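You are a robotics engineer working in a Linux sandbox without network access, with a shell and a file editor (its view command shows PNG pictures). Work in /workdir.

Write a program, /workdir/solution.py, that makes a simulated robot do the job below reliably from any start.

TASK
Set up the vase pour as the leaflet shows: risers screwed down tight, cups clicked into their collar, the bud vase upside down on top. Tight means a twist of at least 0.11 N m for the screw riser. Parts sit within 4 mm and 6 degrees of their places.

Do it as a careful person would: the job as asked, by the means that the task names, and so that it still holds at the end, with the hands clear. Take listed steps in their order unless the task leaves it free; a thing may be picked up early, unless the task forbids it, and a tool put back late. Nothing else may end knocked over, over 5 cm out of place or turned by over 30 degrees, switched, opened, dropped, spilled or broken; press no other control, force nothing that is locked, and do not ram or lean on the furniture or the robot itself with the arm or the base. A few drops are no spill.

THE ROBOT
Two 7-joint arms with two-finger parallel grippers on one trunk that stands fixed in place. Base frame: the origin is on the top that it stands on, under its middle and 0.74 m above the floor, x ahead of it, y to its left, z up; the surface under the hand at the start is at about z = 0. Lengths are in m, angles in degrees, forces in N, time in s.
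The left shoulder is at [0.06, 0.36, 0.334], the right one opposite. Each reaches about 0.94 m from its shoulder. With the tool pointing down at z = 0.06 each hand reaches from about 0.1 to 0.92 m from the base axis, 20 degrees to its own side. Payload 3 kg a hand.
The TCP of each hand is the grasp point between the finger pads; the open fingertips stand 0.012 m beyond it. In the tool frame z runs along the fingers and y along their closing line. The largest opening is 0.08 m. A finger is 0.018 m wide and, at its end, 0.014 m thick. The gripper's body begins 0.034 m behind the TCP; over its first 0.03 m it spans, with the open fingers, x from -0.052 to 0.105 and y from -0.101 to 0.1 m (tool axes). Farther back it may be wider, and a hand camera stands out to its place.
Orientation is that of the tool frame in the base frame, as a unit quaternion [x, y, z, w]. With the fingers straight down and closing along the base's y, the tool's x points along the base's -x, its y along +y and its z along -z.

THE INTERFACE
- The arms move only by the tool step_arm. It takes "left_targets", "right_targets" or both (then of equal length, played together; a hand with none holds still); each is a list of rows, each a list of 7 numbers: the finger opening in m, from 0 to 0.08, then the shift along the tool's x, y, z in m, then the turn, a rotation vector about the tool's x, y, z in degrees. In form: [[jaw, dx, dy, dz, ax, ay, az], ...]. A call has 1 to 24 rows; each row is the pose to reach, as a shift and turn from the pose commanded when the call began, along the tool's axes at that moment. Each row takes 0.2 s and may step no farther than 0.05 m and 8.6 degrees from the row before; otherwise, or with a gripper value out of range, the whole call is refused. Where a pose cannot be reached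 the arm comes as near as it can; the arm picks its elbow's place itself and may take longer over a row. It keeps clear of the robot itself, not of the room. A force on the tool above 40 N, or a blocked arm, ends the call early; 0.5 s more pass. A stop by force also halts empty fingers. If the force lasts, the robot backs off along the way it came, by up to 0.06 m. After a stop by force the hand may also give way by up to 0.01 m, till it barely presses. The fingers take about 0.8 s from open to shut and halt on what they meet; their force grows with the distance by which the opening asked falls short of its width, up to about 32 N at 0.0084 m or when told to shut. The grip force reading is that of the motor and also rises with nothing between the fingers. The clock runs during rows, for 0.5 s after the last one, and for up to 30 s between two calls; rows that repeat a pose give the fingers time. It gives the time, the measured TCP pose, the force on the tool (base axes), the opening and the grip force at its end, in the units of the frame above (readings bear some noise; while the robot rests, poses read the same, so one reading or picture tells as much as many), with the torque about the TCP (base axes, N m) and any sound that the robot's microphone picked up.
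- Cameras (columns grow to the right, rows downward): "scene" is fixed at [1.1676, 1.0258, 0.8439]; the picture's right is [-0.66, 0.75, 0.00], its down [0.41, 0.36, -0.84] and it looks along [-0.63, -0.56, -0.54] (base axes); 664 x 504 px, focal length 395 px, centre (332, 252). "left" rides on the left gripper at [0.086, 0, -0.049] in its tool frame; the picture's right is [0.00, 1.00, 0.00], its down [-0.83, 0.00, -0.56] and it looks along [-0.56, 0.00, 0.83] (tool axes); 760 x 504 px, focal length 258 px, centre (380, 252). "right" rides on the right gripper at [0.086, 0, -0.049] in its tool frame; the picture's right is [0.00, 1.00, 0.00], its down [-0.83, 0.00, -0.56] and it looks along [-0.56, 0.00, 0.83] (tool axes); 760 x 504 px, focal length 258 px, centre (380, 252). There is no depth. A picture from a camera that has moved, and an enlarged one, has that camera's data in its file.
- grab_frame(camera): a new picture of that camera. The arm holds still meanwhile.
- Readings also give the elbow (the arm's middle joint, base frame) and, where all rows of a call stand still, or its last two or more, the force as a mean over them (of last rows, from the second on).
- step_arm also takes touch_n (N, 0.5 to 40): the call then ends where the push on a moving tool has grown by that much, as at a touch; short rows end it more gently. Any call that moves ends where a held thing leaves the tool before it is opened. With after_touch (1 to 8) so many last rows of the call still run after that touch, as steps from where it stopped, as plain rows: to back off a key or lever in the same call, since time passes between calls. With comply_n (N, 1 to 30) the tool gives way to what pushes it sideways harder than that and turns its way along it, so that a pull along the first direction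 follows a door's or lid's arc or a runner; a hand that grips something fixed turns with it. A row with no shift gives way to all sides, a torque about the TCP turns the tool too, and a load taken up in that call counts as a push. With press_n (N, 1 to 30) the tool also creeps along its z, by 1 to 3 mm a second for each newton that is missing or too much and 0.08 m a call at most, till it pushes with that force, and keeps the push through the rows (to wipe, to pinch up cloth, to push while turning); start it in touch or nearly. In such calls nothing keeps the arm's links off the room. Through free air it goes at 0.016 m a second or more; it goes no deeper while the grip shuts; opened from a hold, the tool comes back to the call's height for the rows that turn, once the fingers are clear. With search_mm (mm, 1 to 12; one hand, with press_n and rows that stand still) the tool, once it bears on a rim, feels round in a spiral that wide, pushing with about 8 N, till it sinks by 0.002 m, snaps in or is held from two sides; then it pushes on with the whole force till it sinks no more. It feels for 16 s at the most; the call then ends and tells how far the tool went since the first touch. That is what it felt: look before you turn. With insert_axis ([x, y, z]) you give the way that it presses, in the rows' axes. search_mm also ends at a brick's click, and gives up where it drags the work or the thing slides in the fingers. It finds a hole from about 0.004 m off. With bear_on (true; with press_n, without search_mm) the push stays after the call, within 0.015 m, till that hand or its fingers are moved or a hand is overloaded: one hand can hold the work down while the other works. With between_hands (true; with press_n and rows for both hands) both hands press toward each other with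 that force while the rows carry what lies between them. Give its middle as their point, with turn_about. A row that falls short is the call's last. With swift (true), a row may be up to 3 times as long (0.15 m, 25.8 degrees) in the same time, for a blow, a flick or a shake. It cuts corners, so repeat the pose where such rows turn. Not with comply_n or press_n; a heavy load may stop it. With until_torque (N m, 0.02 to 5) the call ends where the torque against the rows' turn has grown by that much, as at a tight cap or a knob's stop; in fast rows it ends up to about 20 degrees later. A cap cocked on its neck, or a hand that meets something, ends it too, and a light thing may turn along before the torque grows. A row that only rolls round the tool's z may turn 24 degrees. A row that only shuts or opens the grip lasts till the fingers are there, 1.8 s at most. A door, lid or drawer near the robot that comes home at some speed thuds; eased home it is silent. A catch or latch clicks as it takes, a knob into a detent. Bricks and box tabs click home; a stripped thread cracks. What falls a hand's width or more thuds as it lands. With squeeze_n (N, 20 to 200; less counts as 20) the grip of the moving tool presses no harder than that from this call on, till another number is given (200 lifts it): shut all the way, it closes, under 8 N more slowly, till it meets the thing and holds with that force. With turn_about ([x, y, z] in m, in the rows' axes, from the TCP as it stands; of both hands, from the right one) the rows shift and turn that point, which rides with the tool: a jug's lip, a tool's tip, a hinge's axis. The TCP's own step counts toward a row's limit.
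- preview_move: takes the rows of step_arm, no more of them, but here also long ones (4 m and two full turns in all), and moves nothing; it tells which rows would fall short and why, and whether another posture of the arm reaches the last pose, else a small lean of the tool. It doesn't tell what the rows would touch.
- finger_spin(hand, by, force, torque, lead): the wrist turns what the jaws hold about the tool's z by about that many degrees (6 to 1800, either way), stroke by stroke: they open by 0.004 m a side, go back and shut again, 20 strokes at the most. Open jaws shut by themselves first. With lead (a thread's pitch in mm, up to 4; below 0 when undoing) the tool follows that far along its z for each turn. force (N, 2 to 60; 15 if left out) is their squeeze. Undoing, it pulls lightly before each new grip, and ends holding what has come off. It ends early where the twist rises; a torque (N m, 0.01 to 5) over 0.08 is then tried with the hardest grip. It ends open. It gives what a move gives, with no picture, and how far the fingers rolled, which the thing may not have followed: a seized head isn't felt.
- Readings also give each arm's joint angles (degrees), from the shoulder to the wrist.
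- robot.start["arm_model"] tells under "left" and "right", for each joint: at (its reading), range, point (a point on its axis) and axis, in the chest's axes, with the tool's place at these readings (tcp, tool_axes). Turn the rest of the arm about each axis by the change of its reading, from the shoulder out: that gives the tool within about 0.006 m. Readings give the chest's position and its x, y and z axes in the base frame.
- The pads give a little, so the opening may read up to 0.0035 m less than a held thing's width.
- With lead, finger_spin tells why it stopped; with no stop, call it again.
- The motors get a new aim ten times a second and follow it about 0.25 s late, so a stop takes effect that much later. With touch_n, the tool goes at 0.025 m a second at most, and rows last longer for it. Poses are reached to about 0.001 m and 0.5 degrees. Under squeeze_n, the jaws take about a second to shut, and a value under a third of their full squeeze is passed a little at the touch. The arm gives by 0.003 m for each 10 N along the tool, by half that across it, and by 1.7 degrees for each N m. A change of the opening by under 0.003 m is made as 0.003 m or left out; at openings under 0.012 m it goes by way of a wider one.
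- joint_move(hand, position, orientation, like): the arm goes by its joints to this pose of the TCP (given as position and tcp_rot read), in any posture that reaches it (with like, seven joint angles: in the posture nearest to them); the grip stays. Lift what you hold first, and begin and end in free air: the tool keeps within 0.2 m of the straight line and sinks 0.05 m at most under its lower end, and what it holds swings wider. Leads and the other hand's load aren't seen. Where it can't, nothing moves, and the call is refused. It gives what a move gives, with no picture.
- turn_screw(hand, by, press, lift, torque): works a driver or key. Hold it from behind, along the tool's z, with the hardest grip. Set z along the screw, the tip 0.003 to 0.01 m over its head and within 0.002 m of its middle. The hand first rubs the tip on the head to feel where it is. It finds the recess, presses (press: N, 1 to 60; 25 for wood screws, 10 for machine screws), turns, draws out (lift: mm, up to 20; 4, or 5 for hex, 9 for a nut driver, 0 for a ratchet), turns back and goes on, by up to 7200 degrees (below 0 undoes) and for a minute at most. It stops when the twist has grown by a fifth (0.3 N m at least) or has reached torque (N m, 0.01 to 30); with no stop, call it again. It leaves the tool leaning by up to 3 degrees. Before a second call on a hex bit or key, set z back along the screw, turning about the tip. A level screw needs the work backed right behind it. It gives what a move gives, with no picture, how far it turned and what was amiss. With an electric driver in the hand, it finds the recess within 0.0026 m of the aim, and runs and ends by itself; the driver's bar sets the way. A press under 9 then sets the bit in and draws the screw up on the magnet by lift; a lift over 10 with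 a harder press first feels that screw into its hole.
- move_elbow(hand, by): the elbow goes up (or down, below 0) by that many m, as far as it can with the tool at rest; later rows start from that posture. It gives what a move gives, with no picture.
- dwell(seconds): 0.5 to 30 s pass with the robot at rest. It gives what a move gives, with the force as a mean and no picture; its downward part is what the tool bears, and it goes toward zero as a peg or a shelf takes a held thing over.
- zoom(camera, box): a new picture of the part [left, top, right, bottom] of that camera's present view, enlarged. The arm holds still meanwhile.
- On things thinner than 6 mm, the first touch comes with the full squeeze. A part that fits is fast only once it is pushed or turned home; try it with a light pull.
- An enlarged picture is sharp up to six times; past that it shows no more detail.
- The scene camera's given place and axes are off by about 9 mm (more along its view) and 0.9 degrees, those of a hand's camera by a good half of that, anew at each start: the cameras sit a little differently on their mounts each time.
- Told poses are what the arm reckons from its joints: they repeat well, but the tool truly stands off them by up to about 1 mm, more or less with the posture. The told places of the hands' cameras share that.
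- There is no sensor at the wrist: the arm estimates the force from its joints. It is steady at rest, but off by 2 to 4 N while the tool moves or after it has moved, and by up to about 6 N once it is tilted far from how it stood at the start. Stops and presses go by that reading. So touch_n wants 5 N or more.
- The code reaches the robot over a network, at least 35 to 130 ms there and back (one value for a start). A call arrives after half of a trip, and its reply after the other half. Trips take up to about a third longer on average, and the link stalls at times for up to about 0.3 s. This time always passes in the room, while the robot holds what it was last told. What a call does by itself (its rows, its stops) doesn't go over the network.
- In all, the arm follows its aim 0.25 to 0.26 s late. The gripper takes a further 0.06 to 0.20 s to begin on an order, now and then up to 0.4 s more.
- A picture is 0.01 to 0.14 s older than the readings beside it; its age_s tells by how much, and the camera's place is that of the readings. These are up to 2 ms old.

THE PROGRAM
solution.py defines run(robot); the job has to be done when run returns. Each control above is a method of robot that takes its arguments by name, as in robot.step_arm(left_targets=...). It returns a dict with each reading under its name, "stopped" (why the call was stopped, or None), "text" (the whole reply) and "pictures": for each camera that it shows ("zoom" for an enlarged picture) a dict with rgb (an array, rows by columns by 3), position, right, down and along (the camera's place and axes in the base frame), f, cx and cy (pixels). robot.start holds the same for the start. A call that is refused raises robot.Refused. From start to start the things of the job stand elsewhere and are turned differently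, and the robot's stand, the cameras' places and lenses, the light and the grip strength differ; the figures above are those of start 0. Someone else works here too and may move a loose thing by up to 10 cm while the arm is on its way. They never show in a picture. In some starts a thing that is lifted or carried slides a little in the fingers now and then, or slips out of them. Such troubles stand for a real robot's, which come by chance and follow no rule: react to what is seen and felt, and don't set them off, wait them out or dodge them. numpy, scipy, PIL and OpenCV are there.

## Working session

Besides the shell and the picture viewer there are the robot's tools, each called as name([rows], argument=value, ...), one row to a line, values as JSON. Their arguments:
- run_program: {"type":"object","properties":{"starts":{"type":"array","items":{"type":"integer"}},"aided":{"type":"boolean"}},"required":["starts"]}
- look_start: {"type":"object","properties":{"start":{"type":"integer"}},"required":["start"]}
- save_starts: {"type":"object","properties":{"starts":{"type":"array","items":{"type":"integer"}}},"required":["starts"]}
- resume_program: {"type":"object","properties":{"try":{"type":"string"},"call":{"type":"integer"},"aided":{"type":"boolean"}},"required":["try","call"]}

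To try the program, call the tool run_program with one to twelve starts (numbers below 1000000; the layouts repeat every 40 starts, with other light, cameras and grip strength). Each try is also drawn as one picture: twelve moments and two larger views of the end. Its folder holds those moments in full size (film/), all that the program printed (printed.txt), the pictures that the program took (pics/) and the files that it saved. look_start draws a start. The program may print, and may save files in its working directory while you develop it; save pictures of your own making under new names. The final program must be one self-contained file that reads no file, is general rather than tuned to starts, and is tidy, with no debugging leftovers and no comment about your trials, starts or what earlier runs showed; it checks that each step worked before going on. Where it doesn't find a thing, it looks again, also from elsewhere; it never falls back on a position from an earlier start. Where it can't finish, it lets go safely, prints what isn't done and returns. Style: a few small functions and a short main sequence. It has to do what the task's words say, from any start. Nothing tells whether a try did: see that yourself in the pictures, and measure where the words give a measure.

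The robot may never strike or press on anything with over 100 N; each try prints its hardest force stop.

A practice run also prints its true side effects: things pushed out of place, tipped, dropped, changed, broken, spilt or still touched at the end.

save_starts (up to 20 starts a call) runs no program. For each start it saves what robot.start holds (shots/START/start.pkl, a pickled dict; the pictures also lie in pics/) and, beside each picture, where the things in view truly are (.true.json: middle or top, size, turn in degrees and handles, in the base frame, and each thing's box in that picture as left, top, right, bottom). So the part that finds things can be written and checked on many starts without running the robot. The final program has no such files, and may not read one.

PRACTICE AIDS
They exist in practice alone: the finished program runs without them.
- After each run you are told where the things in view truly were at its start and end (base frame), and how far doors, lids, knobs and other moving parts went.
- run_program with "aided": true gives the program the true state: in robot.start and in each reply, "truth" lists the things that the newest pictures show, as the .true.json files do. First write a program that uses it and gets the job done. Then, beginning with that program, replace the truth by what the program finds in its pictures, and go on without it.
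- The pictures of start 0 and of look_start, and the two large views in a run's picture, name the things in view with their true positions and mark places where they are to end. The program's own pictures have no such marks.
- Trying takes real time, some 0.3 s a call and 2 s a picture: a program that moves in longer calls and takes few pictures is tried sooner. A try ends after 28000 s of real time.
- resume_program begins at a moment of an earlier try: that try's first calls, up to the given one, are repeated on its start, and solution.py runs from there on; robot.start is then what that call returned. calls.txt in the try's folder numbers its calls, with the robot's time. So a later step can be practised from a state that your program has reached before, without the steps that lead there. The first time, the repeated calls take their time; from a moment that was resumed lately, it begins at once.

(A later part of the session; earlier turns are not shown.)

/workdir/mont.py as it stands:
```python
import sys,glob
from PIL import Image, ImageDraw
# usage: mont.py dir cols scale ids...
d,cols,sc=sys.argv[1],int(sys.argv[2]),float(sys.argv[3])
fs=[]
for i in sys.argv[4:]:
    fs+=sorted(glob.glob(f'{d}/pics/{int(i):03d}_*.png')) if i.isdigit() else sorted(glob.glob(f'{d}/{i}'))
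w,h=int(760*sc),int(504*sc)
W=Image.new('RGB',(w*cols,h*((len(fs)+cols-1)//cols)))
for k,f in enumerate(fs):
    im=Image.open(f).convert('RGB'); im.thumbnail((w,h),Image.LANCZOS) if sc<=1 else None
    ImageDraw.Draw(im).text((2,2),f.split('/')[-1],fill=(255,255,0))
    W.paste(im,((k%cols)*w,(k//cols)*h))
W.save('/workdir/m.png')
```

run_program(starts=[121,123,125,127,129,131,133,135,136,140,142,154], aided=false)

```text
start 121: the program ran to its end; ended at 1590 s after 541 calls; force stops 0; side effects: none; picture: runs/046_start121/film.png
truly, at the start (base frame, m): drip pan middle [0.457, 0.027, 0.014], turned -167.0 degrees; white canvas middle [0.497, 0.344, 0.045], turned 88.0 degrees; pocket level middle [0.532, -0.183, 0.023], turned -169.0 degrees; wide cup middle [0.356, 0.268, 0.047], turned -174.0 degrees; bud vase middle [0.334, 0.379, 0.061], turned 11.0 degrees; screw riser middle [0.592, -0.302, 0.026], turned 114.0 degrees; screw riser middle [0.585, -0.244, 0.032], turned 101.0 degrees; screw riser middle [0.526, -0.332, 0.032], turned 101.0 degrees; screw riser middle [0.418, -0.185, 0.026], turned 2.0 degrees; cup collar middle [0.454, -0.391, 0.021], turned -75.0 degrees; slim cup middle [0.438, -0.266, 0.026], turned 77.0 degrees; parts board middle [0.447, 0.346, 0.025], turned 88.0 degrees; parts board middle [0.478, -0.27, 0.005], turned 101.0 degrees
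truly, at the end (base frame, m): drip pan middle [0.448, 0.013, 0.014], turned -169.0 degrees; white canvas middle [0.449, 0.014, 0.057], turned 10.0 degrees; pocket level middle [0.527, 0.03, 0.079], turned -79.0 degrees; wide cup middle [0.449, 0.014, 0.102], turned -176.0 degrees; bud vase middle [0.449, 0.015, 0.214], turned -161.0 degrees; screw riser middle [0.393, -0.036, 0.035], turned -164.0 degrees; screw riser middle [0.518, -0.013, 0.035], turned 102.0 degrees; screw riser middle [0.378, 0.039, 0.035], turned 119.0 degrees; screw riser middle [0.504, 0.063, 0.035], turned 103.0 degrees; cup collar middle [0.449, 0.014, 0.142], turned -52.0 degrees; slim cup middle [0.449, 0.014, 0.201], turned 180.0 degrees; paint-stained t-shirt middle [0.24, -0.535, 0.054], its own corners (two of the hem, then the upper outer ends) [[0.219, -0.629, 0.002], [0.223, -0.592, 0.001], [0.318, -0.634, 0.021], [0.256, -0.63, 0.002]], the middle of its top edge [0.239, -0.486, 0.099], 12% lying open; parts board middle [0.447, 0.346, 0.025], turned 88.0 degrees; parts board middle [0.478, -0.27, 0.005], turned 101.0 degrees
Setback: no room to carry the canvas
Setback: the slim cup has moved

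start 123: the program ran to its end; ended at 1669 s after 585 calls; force stops 0; side effects: none; picture: runs/046_start123/film.png
truly, at the start (base frame, m): drip pan middle [0.56, 0.06, 0.014], turned 90.0 degrees; white canvas middle [0.625, 0.354, 0.045], turned 89.0 degrees; pocket level middle [0.703, -0.218, 0.023], turned 128.0 degrees; wide cup middle [0.458, 0.293, 0.047], turned 174.0 degrees; bud vase middle [0.333, 0.343, 0.028], turned -166.0 degrees; screw riser middle [0.648, -0.109, 0.021], turned 173.0 degrees; screw riser middle [0.562, -0.228, 0.026], turned 45.0 degrees; screw riser middle [0.624, -0.244, 0.026], turned -103.0 degrees; screw riser middle [0.699, -0.316, 0.026], turned 8.0 degrees; cup collar middle [0.534, -0.309, 0.022], turned 96.0 degrees; slim cup middle [0.55, -0.143, 0.026], turned 47.0 degrees; parts board middle [0.601, -0.241, 0.005], turned 96.0 degrees; parts board middle [0.575, 0.355, 0.025], turned 89.0 degrees; paint-stained t-shirt middle [0.34, -0.485, 0.054], its own corners (two of the hem, then the upper outer ends) [[0.319, -0.579, 0.002], [0.323, -0.542, 0.001], [0.418, -0.584, 0.021], [0.356, -0.58, 0.002]], the middle of its top edge [0.339, -0.436, 0.099], 12% lying open; leaflet middle [0.267, -0.043, 0.133], turned 80.0 degrees
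truly, at the end (base frame, m): drip pan middle [0.557, 0.057, 0.014], turned 88.0 degrees; white canvas middle [0.557, 0.058, 0.057], turned 89.0 degrees; pocket level middle [0.555, -0.021, 0.079], turned 178.0 degrees; wide cup middle [0.557, 0.058, 0.102], turned -156.0 degrees; bud vase middle [0.557, 0.058, 0.214], turned -100.0 degrees; screw riser middle [0.52, 0.122, 0.035], turned -148.0 degrees; screw riser middle [0.593, -0.008, 0.035], turned -164.0 degrees; screw riser middle [0.516, -0.005, 0.035], turned -147.0 degrees; screw riser middle [0.597, 0.12, 0.035], turned -135.0 degrees; cup collar middle [0.557, 0.058, 0.142], turned 113.0 degrees; slim cup middle [0.557, 0.058, 0.201], turned -179.0 degrees; paint-stained t-shirt middle [0.34, -0.485, 0.054], its own corners (two of the hem, then the upper outer ends) [[0.319, -0.579, 0.002], [0.323, -0.542, 0.001], [0.418, -0.584, 0.021], [0.356, -0.58, 0.002]], the middle of its top edge [0.339, -0.436, 0.099], 12% lying open; parts board middle [0.575, 0.355, 0.025], turned 89.0 degrees; parts board middle [0.601, -0.241, 0.005], turned 96.0 degrees
Setback: no room to handle the riser
Setback: no room to carry the canvas

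start 125: the program ran to its end; ended at 1684 s after 593 calls; force stops 0; side effects: none; picture: runs/046_start125/film.png
truly, at the start (base frame, m): drip pan middle [0.547, -0.01, 0.014], turned -15.0 degrees; white canvas middle [0.585, 0.31, 0.045], turned 91.0 degrees; pocket level middle [0.6, -0.205, 0.023], turned 180.0 degrees; wide cup middle [0.329, 0.369, 0.038], turned -90.0 degrees; bud vase middle [0.439, 0.352, 0.061], turned 91.0 degrees; screw riser middle [0.689, -0.372, 0.023], turned -97.0 degrees; screw riser middle [0.67, -0.275, 0.026], turned 86.0 degrees; screw riser middle [0.633, -0.328, 0.026], turned -87.0 degrees; screw riser middle [0.593, -0.481, 0.017], turned 72.0 degrees; cup collar middle [0.49, -0.343, 0.022], turned -53.0 degrees; slim cup middle [0.499, -0.237, 0.026], turned -24.0 degrees; parts board middle [0.53, -0.28, 0.005], turned 90.0 degrees; parts board middle [0.535, 0.309, 0.025], turned 91.0 degrees; paint-stained t-shirt middle [0.29, -0.535, 0.054], its own corners (two of the hem, then the upper outer ends) [[0.269, -0.629, 0.002], [0.273, -0.592, 0.001], [0.368, -0.634, 0.021], [0.306, -0.63, 0.002]], the middle of its top edge [0.289, -0.486, 0.099], 12% lying open
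truly, at the end (base frame, m): drip pan middle [0.54, -0.023, 0.014], turned -15.0 degrees; white canvas middle [0.541, -0.023, 0.057], turned 165.0 degrees; pocket level middle [0.464, -0.001, 0.079], turned -105.0 degrees; wide cup middle [0.539, -0.023, 0.102], turned -91.0 degrees; bud vase middle [0.541, -0.024, 0.214], turned 121.0 degrees; screw riser middle [0.612, -0.003, 0.035], turned -137.0 degrees; screw riser middle [0.468, -0.043, 0.035], turned -70.0 degrees; screw riser middle [0.592, -0.077, 0.035], turned -91.0 degrees; screw riser middle [0.489, 0.031, 0.035], turned -178.0 degrees; cup collar middle [0.539, -0.023, 0.142], turned -38.0 degrees; slim cup middle [0.539, -0.023, 0.201], turned 47.0 degrees; paint-stained t-shirt middle [0.29, -0.535, 0.054], its own corners (two of the hem, then the upper outer ends) [[0.269, -0.629, 0.002], [0.273, -0.592, 0.001], [0.368, -0.634, 0.021], [0.306, -0.63, 0.002]], the middle of its top edge [0.289, -0.486, 0.099], 12% lying open; parts board middle [0.535, 0.309, 0.025], turned 91.0 degrees; parts board middle [0.53, -0.28, 0.005], turned 90.0 degrees
Setback: the riser has slid in the fingers
Setback: the vase has slid in the fingers

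start 127: the program ran to its end; ended at 1605 s after 575 calls; force stops 0; side effects: none; picture: runs/046_start127/film.png
truly, at the start (base frame, m): drip pan middle [0.592, 0.062, 0.014], turned -24.0 degrees; white canvas middle [0.633, 0.35, 0.045], turned 91.0 degrees; pocket level middle [0.679, -0.212, 0.023], turned -50.0 degrees; wide cup middle [0.382, 0.379, 0.038], turned -105.0 degrees; bud vase middle [0.493, 0.301, 0.061], turned 6.0 degrees; screw riser middle [0.734, -0.357, 0.017], turned 77.0 degrees; screw riser middle [0.54, -0.134, 0.026], turned -163.0 degrees; screw riser middle [0.612, -0.284, 0.026], turned -150.0 degrees; screw riser middle [0.693, -0.29, 0.026], turned -170.0 degrees; cup collar middle [0.502, -0.295, 0.022], turned -33.0 degrees; slim cup middle [0.559, -0.221, 0.026], turned -122.0 degrees; parts board middle [0.583, 0.35, 0.025], turned 91.0 degrees; parts board middle [0.556, -0.23, 0.005], turned 86.0 degrees; paint-stained t-shirt middle [0.34, -0.485, 0.054], its own corners (two of the hem, then the upper outer ends) [[0.319, -0.579, 0.002], [0.323, -0.542, 0.001], [0.418, -0.583, 0.021], [0.356, -0.58, 0.002]], the middle of its top edge [0.339, -0.436, 0.099], 12% lying open; leaflet middle [0.278, 0.089, 0.133], turned 90.0 degrees
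truly, at the end (base frame, m): drip pan middle [0.586, 0.059, 0.014], turned -28.0 degrees; white canvas middle [0.586, 0.061, 0.057], turned 152.0 degrees; pocket level middle [0.516, 0.099, 0.079], turned 62.0 degrees; wide cup middle [0.585, 0.061, 0.102], turned -119.0 degrees; bud vase middle [0.586, 0.06, 0.214], turned -157.0 degrees; screw riser middle [0.548, 0.123, 0.035], turned -153.0 degrees; screw riser middle [0.661, 0.063, 0.035], turned 118.0 degrees; screw riser middle [0.624, -0.005, 0.035], turned -8.0 degrees; screw riser middle [0.511, 0.055, 0.035], turned -153.0 degrees; cup collar middle [0.585, 0.061, 0.142], turned -33.0 degrees; slim cup middle [0.585, 0.061, 0.201], turned -150.0 degrees; paint-stained t-shirt middle [0.34, -0.485, 0.054], its own corners (two of the hem, then the upper outer ends) [[0.319, -0.579, 0.002], [0.323, -0.542, 0.001], [0.418, -0.583, 0.021], [0.356, -0.58, 0.002]], the middle of its top edge [0.339, -0.436, 0.099], 12% lying open; parts board middle [0.583, 0.35, 0.025], turned 91.0 degrees; parts board middle [0.556, -0.23, 0.005], turned 86.0 degrees
Setback: no room to carry the canvas
Setback: the right hand was held up
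Setback: the slim cup is no longer in the fingers

start 129: the program ran to its end; ended at 1711 s after 652 calls; force stops 0; side effects: none; picture: runs/046_start129/film.png
truly, at the start (base frame, m): drip pan middle [0.596, 0.05, 0.014], turned -5.0 degrees; white canvas middle [0.635, 0.352, 0.045], turned 92.0 degrees; pocket level middle [0.698, -0.162, 0.023], turned 14.0 degrees; wide cup middle [0.464, 0.488, 0.042], turned -1.0 degrees; bud vase middle [0.478, 0.24, 0.061], turned -143.0 degrees; screw riser middle [0.679, -0.296, 0.032], turned 93.0 degrees; screw riser middle [0.64, -0.244, 0.026], turned -51.0 degrees; screw riser middle [0.621, -0.314, 0.026], turned -91.0 degrees; screw riser middle [0.622, -0.104, 0.022], turned 165.0 degrees; cup collar middle [0.51, -0.349, 0.021], turned 14.0 degrees; slim cup middle [0.515, -0.225, 0.026], turned 28.0 degrees; parts board middle [0.585, 0.351, 0.025], turned 92.0 degrees; parts board middle [0.565, -0.232, 0.005], turned 93.0 degrees; paint-stained t-shirt middle [0.34, -0.485, 0.054], its own corners (two of the hem, then the upper outer ends) [[0.319, -0.579, 0.002], [0.323, -0.542, 0.001], [0.418, -0.584, 0.021], [0.356, -0.58, 0.002]], the middle of its top edge [0.339, -0.436, 0.099], 12% lying open; leaflet middle [0.256, 0.11, 0.133], turned 88.0 degrees
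truly, at the end (base frame, m): drip pan middle [0.593, 0.049, 0.014], turned -7.0 degrees; white canvas middle [0.594, 0.049, 0.057], turned 174.0 degrees; pocket level middle [0.513, 0.06, 0.079], turned 83.0 degrees; wide cup middle [0.593, 0.05, 0.102], turned -30.0 degrees; bud vase middle [0.594, 0.05, 0.214], turned -127.0 degrees; screw riser middle [0.525, 0.018, 0.035], turned 103.0 degrees; screw riser middle [0.652, 0.003, 0.035], turned 6.0 degrees; cup collar middle [0.593, 0.05, 0.142], turned 87.0 degrees; slim cup middle [0.593, 0.05, 0.201], turned 165.0 degrees; paint-stained t-shirt middle [0.34, -0.485, 0.054], its own corners (two of the hem, then the upper outer ends) [[0.319, -0.579, 0.002], [0.323, -0.542, 0.001], [0.418, -0.584, 0.021], [0.356, -0.58, 0.002]], the middle of its top edge [0.339, -0.436, 0.099], 12% lying open; parts board middle [0.585, 0.351, 0.025], turned 92.0 degrees; parts board middle [0.565, -0.232, 0.005], turned 93.0 degrees
Setback: no room to handle the riser
Setback: the vase is in the way
Setback: the riser has moved
Setback: no room to carry the canvas
Setback: no room to carry the canvas

start 131: the program ran to its end; ended at 1617 s after 585 calls; force stops 0; side effects: none; picture: runs/046_start131/film.png
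truly, at the start (base frame, m): drip pan middle [0.504, -0.054, 0.014], turned 89.0 degrees; white canvas middle [0.552, 0.257, 0.045], turned 89.0 degrees; pocket level middle [0.646, -0.266, 0.023], turned 158.0 degrees; wide cup middle [0.414, 0.179, 0.047], turned 76.0 degrees; bud vase middle [0.415, 0.348, 0.061], turned 3.0 degrees; screw riser middle [0.676, -0.426, 0.026], turned -138.0 degrees; screw riser middle [0.638, -0.346, 0.026], turned 47.0 degrees; screw riser middle [0.503, -0.251, 0.026], turned 75.0 degrees; screw riser middle [0.515, -0.321, 0.026], turned -129.0 degrees; cup collar middle [0.466, -0.403, 0.022], turned 94.0 degrees; slim cup middle [0.453, -0.328, 0.026], turned 50.0 degrees; parts board middle [0.537, -0.338, 0.005], turned 94.0 degrees; parts board middle [0.502, 0.258, 0.025], turned 89.0 degrees; paint-stained t-shirt middle [0.29, -0.585, 0.054], its own corners (two of the hem, then the upper outer ends) [[0.269, -0.679, 0.002], [0.273, -0.642, 0.001], [0.368, -0.684, 0.021], [0.306, -0.68, 0.002]], the middle of its top edge [0.289, -0.536, 0.099], 12% lying open
truly, at the end (base frame, m): drip pan middle [0.505, -0.056, 0.014], turned 86.0 degrees; white canvas middle [0.505, -0.055, 0.057], turned 86.0 degrees; pocket level middle [0.501, -0.135, 0.079], turned 176.0 degrees; wide cup middle [0.505, -0.055, 0.102], turned 76.0 degrees; bud vase middle [0.506, -0.056, 0.214], turned 178.0 degrees; screw riser middle [0.463, -0.117, 0.035], turned -175.0 degrees; screw riser middle [0.539, -0.122, 0.035], turned -106.0 degrees; cup collar middle [0.505, -0.055, 0.142], turned 124.0 degrees; slim cup middle [0.505, -0.055, 0.201], turned -180.0 degrees; paint-stained t-shirt middle [0.29, -0.585, 0.054], its own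 corners (two of the hem, then the upper outer ends) [[0.269, -0.679, 0.002], [0.273, -0.642, 0.001], [0.368, -0.684, 0.021], [0.306, -0.68, 0.002]], the middle of its top edge [0.289, -0.536, 0.099], 12% lying open; parts board middle [0.537, -0.338, 0.005], turned 94.0 degrees; parts board middle [0.502, 0.258, 0.025], turned 89.0 degrees
Setback: no room to handle the riser
Setback: no room to carry the canvas

start 133: the program ran to its end; ended at 1612 s after 574 calls; force stops 0; side effects: none; picture: runs/046_start133/film.png
truly, at the start (base frame, m): drip pan middle [0.547, 0.037, 0.014], turned -168.0 degrees; white canvas middle [0.58, 0.3, 0.045], turned 90.0 degrees; pocket level middle [0.619, -0.2, 0.023], turned 57.0 degrees; wide cup middle [0.435, 0.257, 0.047], turned -75.0 degrees; bud vase middle [0.308, 0.313, 0.052], turned -105.0 degrees; screw riser middle [0.455, -0.168, 0.026], turned 150.0 degrees; screw riser middle [0.557, -0.34, 0.026], turned 8.0 degrees; screw riser middle [0.534, -0.205, 0.026], turned 35.0 degrees; screw riser middle [0.622, -0.333, 0.026], turned 47.0 degrees; cup collar middle [0.469, -0.345, 0.022], turned 23.0 degrees; slim cup middle [0.453, -0.262, 0.026], turned -96.0 degrees; parts board middle [0.494, -0.276, 0.005], turned 86.0 degrees; parts board middle [0.53, 0.3, 0.025], turned 90.0 degrees; paint-stained t-shirt middle [0.29, -0.535, 0.054], its own corners (two of the hem, then the upper outer ends) [[0.269, -0.629, 0.002], [0.273, -0.592, 0.001], [0.368, -0.633, 0.021], [0.306, -0.63, 0.002]], the middle of its top edge [0.289, -0.486, 0.099], 12% lying open
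truly, at the end (base frame, m): drip pan middle [0.545, 0.031, 0.014], turned -171.0 degrees; white canvas middle [0.547, 0.031, 0.057], turned -170.0 degrees; pocket level middle [0.626, 0.045, 0.079], turned 99.0 degrees; wide cup middle [0.547, 0.032, 0.102], turned -89.0 degrees; bud vase middle [0.546, 0.032, 0.214], turned -89.0 degrees; screw riser middle [0.602, 0.08, 0.035], turned 151.0 degrees; screw riser middle [0.488, -0.017, 0.035], turned -104.0 degrees; screw riser middle [0.476, 0.059, 0.035], turned -150.0 degrees; screw riser middle [0.615, 0.004, 0.035], turned 166.0 degrees; cup collar middle [0.546, 0.032, 0.142], turned 23.0 degrees; slim cup middle [0.546, 0.032, 0.201], turned -151.0 degrees; paint-stained t-shirt middle [0.29, -0.535, 0.054], its own corners (two of the hem, then the upper outer ends) [[0.269, -0.629, 0.002], [0.273, -0.592, 0.001], [0.368, -0.633, 0.021], [0.306, -0.63, 0.002]], the middle of its top edge [0.289, -0.486, 0.099], 12% lying open; parts board middle [0.53, 0.3, 0.025], turned 90.0 degrees; parts board middle [0.494, -0.276, 0.005], turned 86.0 degrees
Setback: the riser has moved
Setback: no room to carry the canvas

start 135: the program ran to its end; ended at 1672 s after 637 calls; force stops 0; side effects: none; picture: runs/046_start135/film.png
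truly, at the start (base frame, m): drip pan middle [0.555, -0.044, 0.014], turned 91.0 degrees; white canvas middle [0.646, 0.242, 0.045], turned 89.0 degrees; pocket level middle [0.723, -0.236, 0.023], turned 169.0 degrees; wide cup middle [0.434, 0.152, 0.043], turned 85.0 degrees; bud vase middle [0.486, 0.385, 0.056], turned 118.0 degrees; screw riser middle [0.704, -0.423, 0.026], turned -162.0 degrees; screw riser middle [0.608, -0.226, 0.026], turned 8.0 degrees; screw riser middle [0.523, -0.438, 0.026], turned -133.0 degrees; screw riser middle [0.52, -0.242, 0.026], turned 30.0 degrees; cup collar middle [0.541, -0.363, 0.022], turned -76.0 degrees; slim cup middle [0.512, -0.296, 0.067], turned 95.0 degrees; parts board middle [0.595, -0.329, 0.005], turned 95.0 degrees; parts board middle [0.596, 0.242, 0.025], turned 89.0 degrees; paint-stained t-shirt middle [0.34, -0.585, 0.054], its own corners (two of the hem, then the upper outer ends) [[0.319, -0.679, 0.002], [0.323, -0.642, 0.001], [0.418, -0.683, 0.021], [0.356, -0.68, 0.002]], the middle of its top edge [0.339, -0.536, 0.099], 12% lying open
truly, at the end (base frame, m): drip pan middle [0.552, -0.05, 0.014], turned 88.0 degrees; white canvas middle [0.553, -0.049, 0.057], turned 89.0 degrees; pocket level middle [0.551, -0.129, 0.079], turned 178.0 degrees; wide cup middle [0.554, -0.049, 0.102], turned 74.0 degrees; bud vase middle [0.552, -0.05, 0.214], turned -147.0 degrees; screw riser middle [0.594, 0.012, 0.035], turned -168.0 degrees; screw riser middle [0.517, 0.016, 0.035], turned -167.0 degrees; screw riser middle [0.588, -0.115, 0.035], turned -141.0 degrees; screw riser middle [0.511, -0.112, 0.035], turned 15.0 degrees; cup collar middle [0.554, -0.049, 0.142], turned -90.0 degrees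; slim cup middle [0.554, -0.049, 0.201], turned 94.0 degrees; paint-stained t-shirt middle [0.34, -0.585, 0.054], its own corners (two of the hem, then the upper outer ends) [[0.319, -0.679, 0.002], [0.323, -0.642, 0.001], [0.418, -0.683, 0.021], [0.356, -0.68, 0.002]], the middle of its top edge [0.339, -0.536, 0.099], 12% lying open; parts board middle [0.595, -0.329, 0.005], turned 95.0 degrees; parts board middle [0.596, 0.242, 0.025], turned 89.0 degrees
Setback: no room to handle the riser
Setback: no room to handle the riser
Setback: no room to handle the riser

start 136: the program ran to its end; ended at 1953 s after 806 calls; force stops 0; side effects: none; picture: runs/046_start136/film.png
truly, at the start (base frame, m): drip pan middle [0.579, -0.055, 0.014], turned -9.0 degrees; white canvas middle [0.651, 0.228, 0.045], turned 94.0 degrees; pocket level middle [0.672, -0.277, 0.023], turned 15.0 degrees; wide cup middle [0.482, 0.195, 0.047], turned 166.0 degrees; bud vase middle [0.46, 0.404, 0.027], turned 179.0 degrees; screw riser middle [0.657, -0.336, 0.026], turned -88.0 degrees; screw riser middle [0.557, -0.319, 0.026], turned -114.0 degrees; screw riser middle [0.762, -0.374, 0.017], turned -179.0 degrees; screw riser middle [0.526, -0.226, 0.026], turned 60.0 degrees; cup collar middle [0.508, -0.448, 0.02], turned 16.0 degrees; slim cup middle [0.5, -0.29, 0.067], turned 90.0 degrees; parts board middle [0.58, -0.33, 0.005], turned 90.0 degrees; parts board middle [0.601, 0.225, 0.025], turned 94.0 degrees; paint-stained t-shirt middle [0.34, -0.585, 0.054], its own corners (two of the hem, then the upper outer ends) [[0.319, -0.679, 0.002], [0.323, -0.642, 0.001], [0.418, -0.683, 0.021], [0.356, -0.68, 0.002]], the middle of its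 top edge [0.339, -0.536, 0.099], 12% lying open; leaflet middle [0.249, 0.043, 0.133], turned 91.0 degrees
truly, at the end (base frame, m): drip pan middle [0.571, -0.063, 0.014], turned -10.0 degrees; white canvas middle [0.571, -0.063, 0.057], turned 171.0 degrees; pocket level middle [0.492, -0.049, 0.079], turned 81.0 degrees; wide cup middle [0.571, -0.063, 0.102], turned 167.0 degrees; bud vase middle [0.571, -0.064, 0.214], turned 165.0 degrees; screw riser middle [0.64, -0.036, 0.035], turned -4.0 degrees; screw riser middle [0.627, -0.112, 0.035], turned -104.0 degrees; screw riser middle [0.514, -0.015, 0.035], turned -88.0 degrees; screw riser middle [0.501, -0.091, 0.035], turned -176.0 degrees; cup collar middle [0.571, -0.063, 0.142], turned -12.0 degrees; slim cup middle [0.571, -0.063, 0.201], turned 89.0 degrees; paint-stained t-shirt middle [0.34, -0.585, 0.054], its own corners (two of the hem, then the upper outer ends) [[0.319, -0.679, 0.002], [0.323, -0.642, 0.001], [0.418, -0.683, 0.021], [0.356, -0.68, 0.002]], the middle of its top edge [0.339, -0.536, 0.099], 12% lying open; parts board middle [0.58, -0.33, 0.005], turned 90.0 degrees; parts board middle [0.601, 0.225, 0.025], turned 94.0 degrees
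Setback: the riser is no longer in the fingers
Setback: the riser is no longer in the fingers
Setback: the riser is no longer in the fingers
Setback: the riser is no longer in the fingers
Setback: no room to handle the riser
Setback: the right hand was held up
Setback: the riser is no longer in the fingers
Setback: no room to handle the riser
Setback: no room to handle the riser
Setback: the riser has moved

start 140: the program ran to its end; ended at 1670 s after 635 calls; force stops 0; side effects: none; picture: runs/046_start140/film.png
truly, at the start (base frame, m): drip pan middle [0.541, 0.01, 0.014], turned 92.0 degrees; white canvas middle [0.591, 0.322, 0.045], turned 94.0 degrees; pocket level middle [0.681, -0.241, 0.022], turned -172.0 degrees; wide cup middle [0.441, 0.223, 0.047], turned 99.0 degrees; bud vase middle [0.332, 0.347, 0.052], turned 78.0 degrees; screw riser middle [0.607, -0.383, 0.026], turned 89.0 degrees; screw riser middle [0.574, -0.266, 0.026], turned 63.0 degrees; screw riser middle [0.615, -0.177, 0.026], turned 104.0 degrees; screw riser middle [0.509, -0.232, 0.026], turned 118.0 degrees; cup collar middle [0.494, -0.363, 0.022], turned 59.0 degrees; slim cup middle [0.45, -0.24, 0.067], turned 90.0 degrees; parts board middle [0.53, -0.28, 0.005], turned 90.0 degrees; parts board middle [0.542, 0.318, 0.025], turned 94.0 degrees; paint-stained t-shirt middle [0.29, -0.535, 0.054], its own corners (two of the hem, then the upper outer ends) [[0.269, -0.629, 0.002], [0.273, -0.592, 0.001], [0.368, -0.633, 0.021], [0.306, -0.63, 0.002]], the middle of its top edge [0.289, -0.486, 0.099], 12% lying open
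truly, at the end (base frame, m): drip pan middle [0.539, 0.005, 0.014], turned 91.0 degrees; white canvas middle [0.54, 0.006, 0.057], turned 91.0 degrees; pocket level middle [0.541, -0.074, 0.079], turned -180.0 degrees; wide cup middle [0.538, 0.006, 0.102], turned 98.0 degrees; bud vase middle [0.539, 0.004, 0.214], turned 72.0 degrees; screw riser middle [0.577, 0.07, 0.035], turned 134.0 degrees; screw riser middle [0.501, -0.059, 0.035], turned 63.0 degrees; screw riser middle [0.578, -0.058, 0.035], turned 35.0 degrees; screw riser middle [0.5, 0.069, 0.035], turned -117.0 degrees; cup collar middle [0.538, 0.006, 0.142], turned 74.0 degrees; slim cup middle [0.538, 0.006, 0.201], turned 89.0 degrees; paint-stained t-shirt middle [0.29, -0.535, 0.054], its own corners (two of the hem, then the upper outer ends) [[0.269, -0.629, 0.002], [0.273, -0.592, 0.001], [0.368, -0.633, 0.021], [0.306, -0.63, 0.002]], the middle of its top edge [0.289, -0.486, 0.099], 12% lying open; parts board middle [0.542, 0.319, 0.025], turned 94.0 degrees; parts board middle [0.53, -0.28, 0.005], turned 90.0 degrees
Setback: the riser has slid in the fingers
Setback: the riser has moved
Setback: the riser is no longer in the fingers
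Setback: no room to handle the riser

start 142: the program ran to its end; ended at 1503 s after 516 calls; force stops 0; side effects: none; picture: runs/046_start142/film.png
truly, at the start (base frame, m): drip pan middle [0.512, 0.027, 0.014], turned -177.0 degrees; white canvas middle [0.552, 0.288, 0.045], turned 89.0 degrees; pocket level middle [0.644, -0.32, 0.023], turned 45.0 degrees; wide cup middle [0.406, 0.236, 0.047], turned 89.0 degrees; bud vase middle [0.399, 0.436, 0.052], turned -108.0 degrees; screw riser middle [0.552, -0.331, 0.026], turned -100.0 degrees; screw riser middle [0.503, -0.296, 0.026], turned -105.0 degrees; screw riser middle [0.542, -0.246, 0.026], turned -171.0 degrees; screw riser middle [0.676, -0.168, 0.017], turned 121.0 degrees; cup collar middle [0.487, -0.398, 0.022], turned -16.0 degrees; slim cup middle [0.466, -0.217, 0.026], turned 120.0 degrees; parts board middle [0.502, 0.289, 0.025], turned 89.0 degrees; parts board middle [0.527, -0.313, 0.005], turned 81.0 degrees; paint-stained t-shirt middle [0.29, -0.535, 0.054], its own corners (two of the hem, then the upper outer ends) [[0.269, -0.629, 0.002], [0.273, -0.592, 0.001], [0.368, -0.633, 0.021], [0.306, -0.63, 0.002]], the middle of its top edge [0.289, -0.486, 0.099], 12% lying open
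truly, at the end (base frame, m): drip pan middle [0.51, 0.025, 0.014], turned -179.0 degrees; white canvas middle [0.509, 0.024, 0.057], turned 1.0 degrees; pocket level middle [0.59, 0.026, 0.079], turned 91.0 degrees; wide cup middle [0.509, 0.025, 0.102], turned 89.0 degrees; bud vase middle [0.508, 0.024, 0.214], turned -56.0 degrees; screw riser middle [0.447, -0.015, 0.035], turned -100.0 degrees; screw riser middle [0.575, -0.013, 0.035], turned -160.0 degrees; cup collar middle [0.509, 0.025, 0.142], turned -1.0 degrees; slim cup middle [0.509, 0.025, 0.201], turned -162.0 degrees; paint-stained t-shirt middle [0.29, -0.535, 0.054], its own corners (two of the hem, then the upper outer ends) [[0.269, -0.629, 0.002], [0.273, -0.592, 0.001], [0.368, -0.633, 0.021], [0.306, -0.63, 0.002]], the middle of its top edge [0.289, -0.486, 0.099], 12% lying open; parts board middle [0.527, -0.313, 0.005], turned 81.0 degrees; parts board middle [0.502, 0.289, 0.025], turned 89.0 degrees
Setback: no room to carry the canvas

start 154: the program ran to its end; ended at 1723 s after 634 calls; force stops 6, the hardest at 60 N; side effects: vp collar is still touched; picture: runs/046_start154/film.png
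truly, at the start (base frame, m): drip pan middle [0.495, 0.016, 0.014], turned -171.0 degrees; white canvas middle [0.596, 0.342, 0.045], turned 98.0 degrees; pocket level middle [0.697, -0.181, 0.008], turned 84.0 degrees; wide cup middle [0.329, 0.3, 0.038], turned -69.0 degrees; bud vase middle [0.443, 0.268, 0.061], turned 40.0 degrees; screw riser middle [0.527, -0.22, 0.026], turned 120.0 degrees; screw riser middle [0.435, -0.233, 0.026], turned -133.0 degrees; screw riser middle [0.618, -0.358, 0.026], turned -92.0 degrees; screw riser middle [0.581, -0.289, 0.026], turned 21.0 degrees; cup collar middle [0.502, -0.388, 0.022], turned 34.0 degrees; slim cup middle [0.605, -0.209, 0.026], turned 25.0 degrees; parts board middle [0.527, -0.287, 0.005], turned 90.0 degrees; parts board middle [0.547, 0.335, 0.025], turned 98.0 degrees; paint-stained t-shirt middle [0.29, -0.535, 0.054], its own corners (two of the hem, then the upper outer ends) [[0.269, -0.629, 0.002], [0.273, -0.592, 0.001], [0.368, -0.633, 0.021], [0.306, -0.63, 0.002]], the middle of its top edge [0.289, -0.486, 0.099], 12% lying open; leaflet middle [0.198, -0.026, 0.133], turned 87.0 degrees
truly, at the end (base frame, m): drip pan middle [0.494, 0.012, 0.014], turned -174.0 degrees; white canvas middle [0.494, 0.012, 0.057], turned -174.0 degrees; pocket level middle [0.575, 0.021, 0.079], turned -84.0 degrees; wide cup middle [0.464, -0.226, 0.047], turned -119.0 degrees; bud vase middle [0.406, 0.516, 0.052], turned 39.0 degrees; screw riser middle [0.426, 0.044, 0.035], turned 164.0 degrees; screw riser middle [0.553, 0.057, 0.035], turned 165.0 degrees; screw riser middle [0.561, -0.02, 0.035], turned 105.0 degrees; screw riser middle [0.434, -0.033, 0.035], turned 41.0 degrees; cup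 collar middle [0.464, -0.226, 0.087], turned -50.0 degrees; slim cup middle [0.505, -0.301, 0.026], turned 62.0 degrees; parts board middle [0.527, -0.287, 0.005], turned 90.0 degrees; leaflet middle [0.198, -0.026, 0.133], turned 87.0 degrees; paint-stained t-shirt middle [0.29, -0.535, 0.054], its own corners (two of the hem, then the upper outer ends) [[0.269, -0.629, 0.002], [0.273, -0.592, 0.001], [0.368, -0.633, 0.021], [0.306, -0.63, 0.002]], the middle of its top edge [0.289, -0.486, 0.099], 12% lying open; parts board middle [0.547, 0.335, 0.025], turned 98.0 degrees
Setback: no room to carry the canvas
Setback: the vase has moved
Setback: no room to carry the canvas
Setback: the right hand was held up
Setback: the slim cup is no longer in the fingers
Setback: the slim cup has slid in the fingers
Setback: the collar is in the way
Setback: the right hand was held up
Setback: the right hand was held up
Setback: the right hand was held up
Setback: the right hand was held up
Setback: the right hand was held up
Not done: wide cup, collar, slim cup, vase
```

View /workdir/runs/046_start154/film.png

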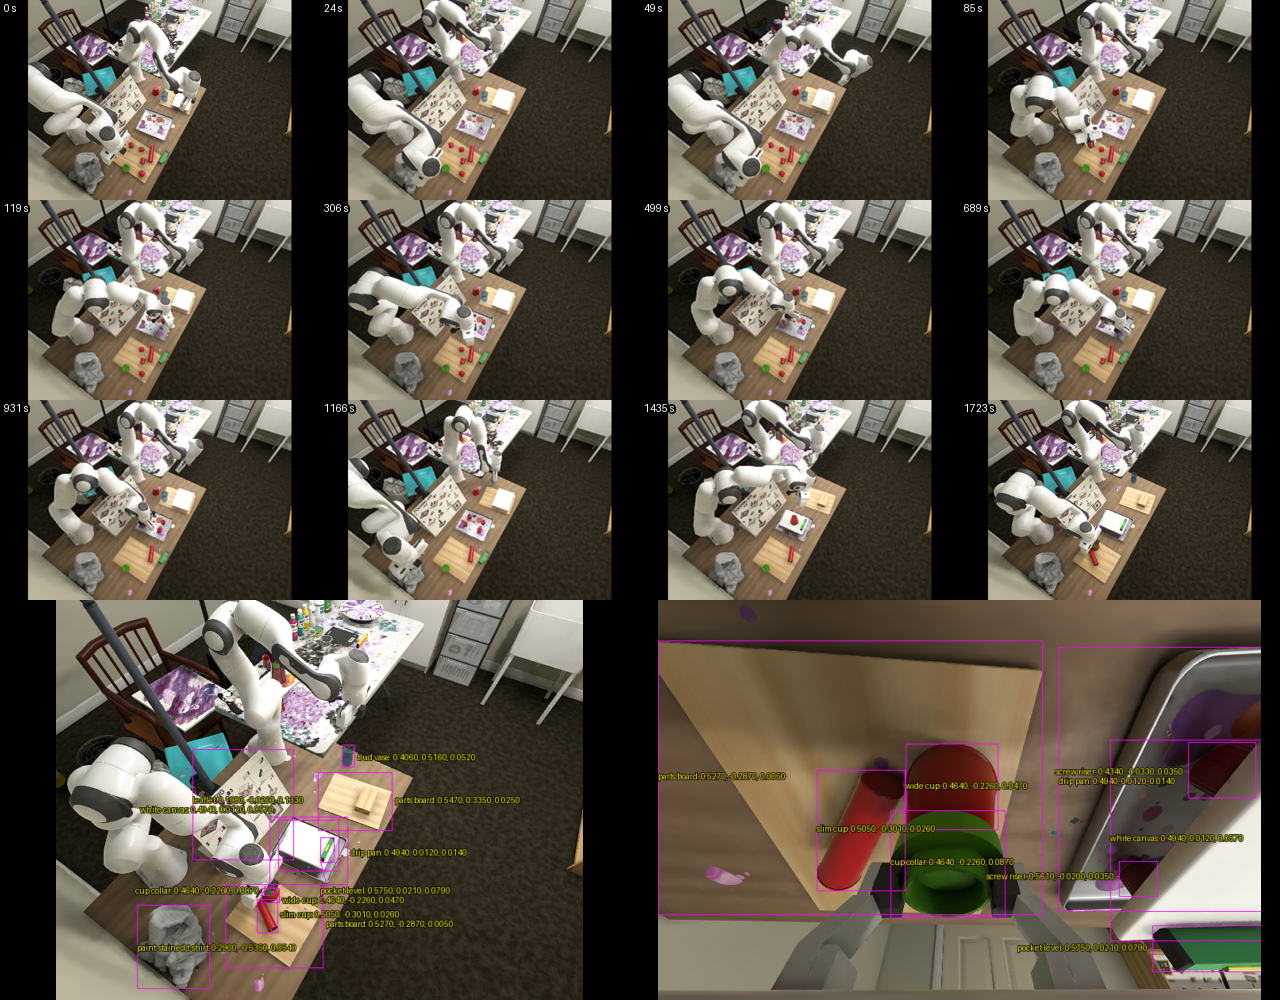

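```bash
cd /workdir; cat t61.py; python3 t61.py 046_start154 420 700 | fold -w 200; tail -5 runs/046_start154/calls.txt
```

```text
import glob,sys
d='runs/'+sys.argv[1]
C=[l.split() for l in open(d+'/calls.txt') if l[0].isdigit()]
P=[p.split('/')[-1] for p in sorted(glob.glob(d+'/pics/*.png')) if not p.split('/')[-1].startswith('000')]
k=0;out=[];t0=0
for c in C:
    t=float(c[1])
    if c[3]=='grab_frame': out.append('[%s:%s]'%(c[0],P[k][:5])); k+=1
    else: out.append(c[3][0]+('%.0f'%(t-t0) if t-t0>5 else ''))
    t0=t
a,b=map(int,sys.argv[2:4]); print(' '.join(out[a:b]))
s s s s s s s s s s j [432:472_r] j [434:474_r] j j j j [439:479_l] j [441:481_l] j [443:483_l] j [445:485_l] j7 [447:487_l] s s [450:490_l] s [452:492_l] s s5 s s [457:497_l] s s s s s j [464:504_l] 
j [466:506_l] j j [469:509_r] j [471:512_r] j [473:514_r] j [475:516_r] s j [478:519_r] s s [481:522_r] s [483:524_r] s s5 s s [488:529_r] s s s s s s j s s s s s s s s j [505:546_r] j [507:548_r] j [
509:550_r] j [511:552_r] j [513:554_r] j [515:556_r] s10 j [518:560_r] s s [521:563_r] s [523:565_r] s s s j [528:570_r] j [530:572_r] j [532:574_r] j [534:576_r] j j [537:579_l] j [539:581_l] j [541:
583_l] j [543:585_l] j j [546:588_r] j [548:590_r] j [550:592_r] j [552:594_r] s6 j [555:597_r] s s [558:600_r] s [560:602_r] s5 s6 s [564:606_r] s s s s11 s s [571:614_r] s s s14 s s [577:620_r] s s 
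s s s s j [585:628_r] j [587:630_r] j [589:632_r] j [591:634_r] j j [594:637_l] j [596:639_l] j [598:641_l] j [600:643_l] j j [603:646_r] j [605:648_r] j [607:650_r] j [609:652_r] j [611:654_r] j [613
:657_r] s j [616:660_r] s s [619:663_r] s [621:665_r] s6 s s s s s s s s s s s s
630 1715.0 s step_arm
631 1716.2 s step_arm
632 1719.5 s step_arm
633 1720.7 s step_arm
634 1722.8 s step_arm
```

```bash
cd /workdir; python3 mont.py runs/046_start154 4 0.5 563 565 570 574 602 606 614 620 628 630 637 639 646 648 654 657 660 663 665
```

```text
(no output)
```

View /workdir/m.png

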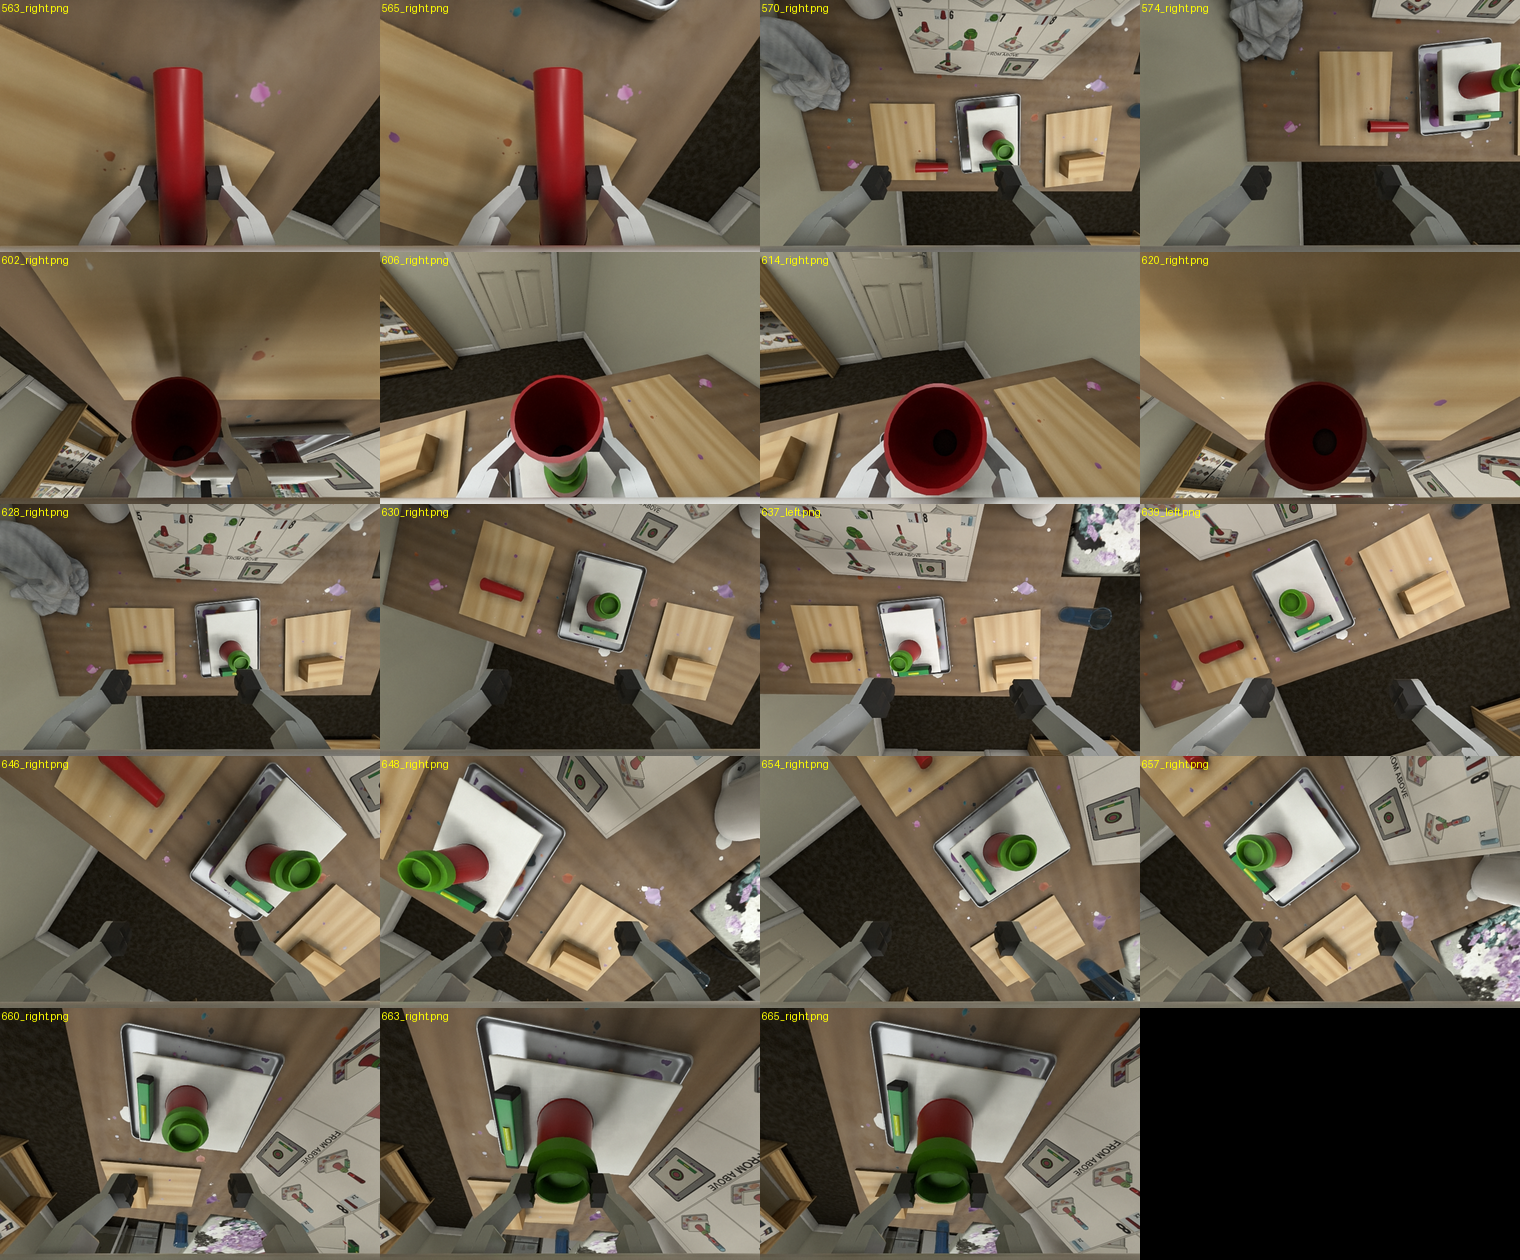

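```bash
cd /workdir; python3 t61.py 046_start136 0 480 | fold -w 200; echo; python3 t61.py 046_start140 0 260 | fold -w 200
```

```text
j j [3:004_r] j [5:006_r] j [7:009_r] j [9:011_r] j [11:013_r] j [13:016_r] j [15:018_r] j [17:020_r] j8 j [20:024_l] j [22:027_l] j [24:029_l] j [26:031_l] j [28:034_l] j [30:036_l] j [32:039_l] j [3
4:041_l] j16 [36:044_r] j [38:046_r] j [40:048_r] j [42:051_r] s j [45:055_r] s s [48:058_r] s [50:061_r] s s5 s s j [56:069_r] j [58:071_r] j [60:073_r] j [62:076_r] j [64:078_l] j [66:080_l] j [68:0
83_l] j [70:085_l] j [72:088_r] j [74:090_r] j [76:092_r] j [78:094_r] s j [81:098_r] s s [84:102_r] s [86:104_r] s s j [90:109_r] j [92:111_r] j [94:114_r] j [96:116_r] j j [99:119_l] j [101:122_l] j
 [103:124_l] j [105:126_l] j j [108:130_r] j [110:132_r] j [112:134_r] j [114:136_r] s j [117:140_r] s s [120:143_r] s [122:145_r] s s j [126:150_r] j [128:152_r] j [130:154_r] j [132:156_r] j j [135:
160_l] j [137:162_l] j [139:164_l] j [141:166_l] j j j [145:171_r] j [147:173_r] j [149:175_r] j [151:178_r] s j5 [154:181_r] s s [157:185_r] s [159:187_r] s s j6 [163:191_r] j [165:194_r] j j [168:19
7_l] j [170:199_l] j j j [174:204_r] j [176:206_r] j [178:208_r] j [180:210_r] s j [183:213_r] s s [186:217_r] s [188:219_r] s s s [192:223_r] s s s s s s s s j j s6 s f71 f66 f26 s s j s s s s s j [2
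17:253_r] j [219:255_r] j [221:257_r] j [223:259_r] j [225:261_r] j [227:264_r] s6 j5 s [231:268_r] s s [234:271_r] s [236:273_r] s s s j6 [241:279_r] j [243:281_r] j [245:283_r] j [247:285_r] j j [25
0:288_l] j [252:290_l] j [254:292_l] j [256:294_l] j j j [260:298_r] j [262:300_r] j [264:302_r] j [266:305_r] s5 j s [270:309_r] s s [273:312_r] s [275:314_r] s6 s [278:317_r] s s s s s s s j [287:32
7_r] j [289:329_r] j [291:331_r] j [293:333_r] s j [296:336_r] s s [299:339_r] s [301:341_r] s s5 s s [306:347_r] s s s s s s [313:354_r] s s s j s f66 f67 f39 s s j s s s s s j [331:375_r] j [333:377
_r] j [335:379_r] j [337:381_r] j [339:383_r] j [341:385_r] s j5 [344:388_r] s s [347:391_r] s [349:393_r] s s s [353:398_r] s s s s s s j [361:406_r] j [363:408_r] j [365:410_r] j [367:412_r] s j s [
371:416_r] s s [374:419_r] s [376:421_r] s s5 s s [381:427_r] s s s s11 s [387:433_r] s s s s j s s f68 f68 f48 s s s j s s s s s s j [409:458_r] j [411:460_r] j [413:462_r] j [415:464_r] j [417:466_r
] j [419:468_r] s s j s [424:473_r] s s [427:476_r] s [429:478_r] s5 s [432:481_r] s s s s s s j [440:489_r] j [442:492_r] j [444:494_r] j [446:496_r] s j j s [451:501_r] s j j [455:505_r] j [457:507_
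r] j [459:509_r] j [461:511_r] j j [464:514_l] j [466:516_l] j [468:518_l] j [470:520_l] j j [473:523_r] j [475:525_r] j j [478:528_r] j [480:530_r]

j j [3:004_r] j [5:006_r] j [7:009_r] j [9:011_r] j [11:013_r] j [13:016_r] j [15:018_r] j [17:020_r] j8 j [20:024_l] j [22:027_l] j [24:029_l] j [26:031_l] j [28:034_l] j [30:036_l] j [32:038_l] j [3
4:041_l] j15 [36:044_r] j [38:046_r] j [40:049_r] j [42:051_r] s j j [46:056_r] s s [49:060_r] s [51:062_r] s s5 s s [56:069_r] s s s s s s s j s s f68 f66 f38 s s s j s s s s s s j [81:101_r] j [83:1
03_r] j [85:105_r] j [87:107_r] s5 j5 [90:111_r] s s [93:114_r] s [95:116_r] s s s s s s j5 [103:125_r] j [105:127_r] j [107:129_r] j [109:131_r] j [111:133_l] j [113:135_l] j [115:137_l] j [117:139_l
] j [119:142_r] j [121:144_r] j [123:146_r] j [125:148_r] s j [128:151_r] s j5 [131:155_r] j [133:157_r] j [135:159_r] j [137:161_r] j j [140:164_l] j [142:166_l] j [144:168_l] j [146:170_l] j j [149:
174_r] j [151:176_r] j [153:178_r] j [155:180_r] s j [158:183_r] s s [161:186_r] s [163:189_r] s s5 s s [168:194_r] s s s s s s s j j s s f69 f68 f27 s s j s s s s s j [192:222_r] j [194:224_r] j [196
:226_r] j [198:228_r] s j5 [201:231_r] s s [204:234_r] s [206:236_r] s s5 s [210:241_r] s s s s s s s j j s s f68 f66 f27 s s j s s s s s j [234:267_r] j [236:269_r] j [238:272_r] j [240:274_r] s j [2
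43:277_r] s s [246:280_r] s [248:282_r] s s5 s s s j [255:289_r] j [257:291_r] j [259:293_r] j
```

```bash
cd /workdir; python3 mont.py runs/046_start136 5 0.4 055 058 061 088 092 098 102 104 130 134 140 143 145 175 178 181 185 187 208 213 217 219 223 271 273
```

```text
(no output)
```

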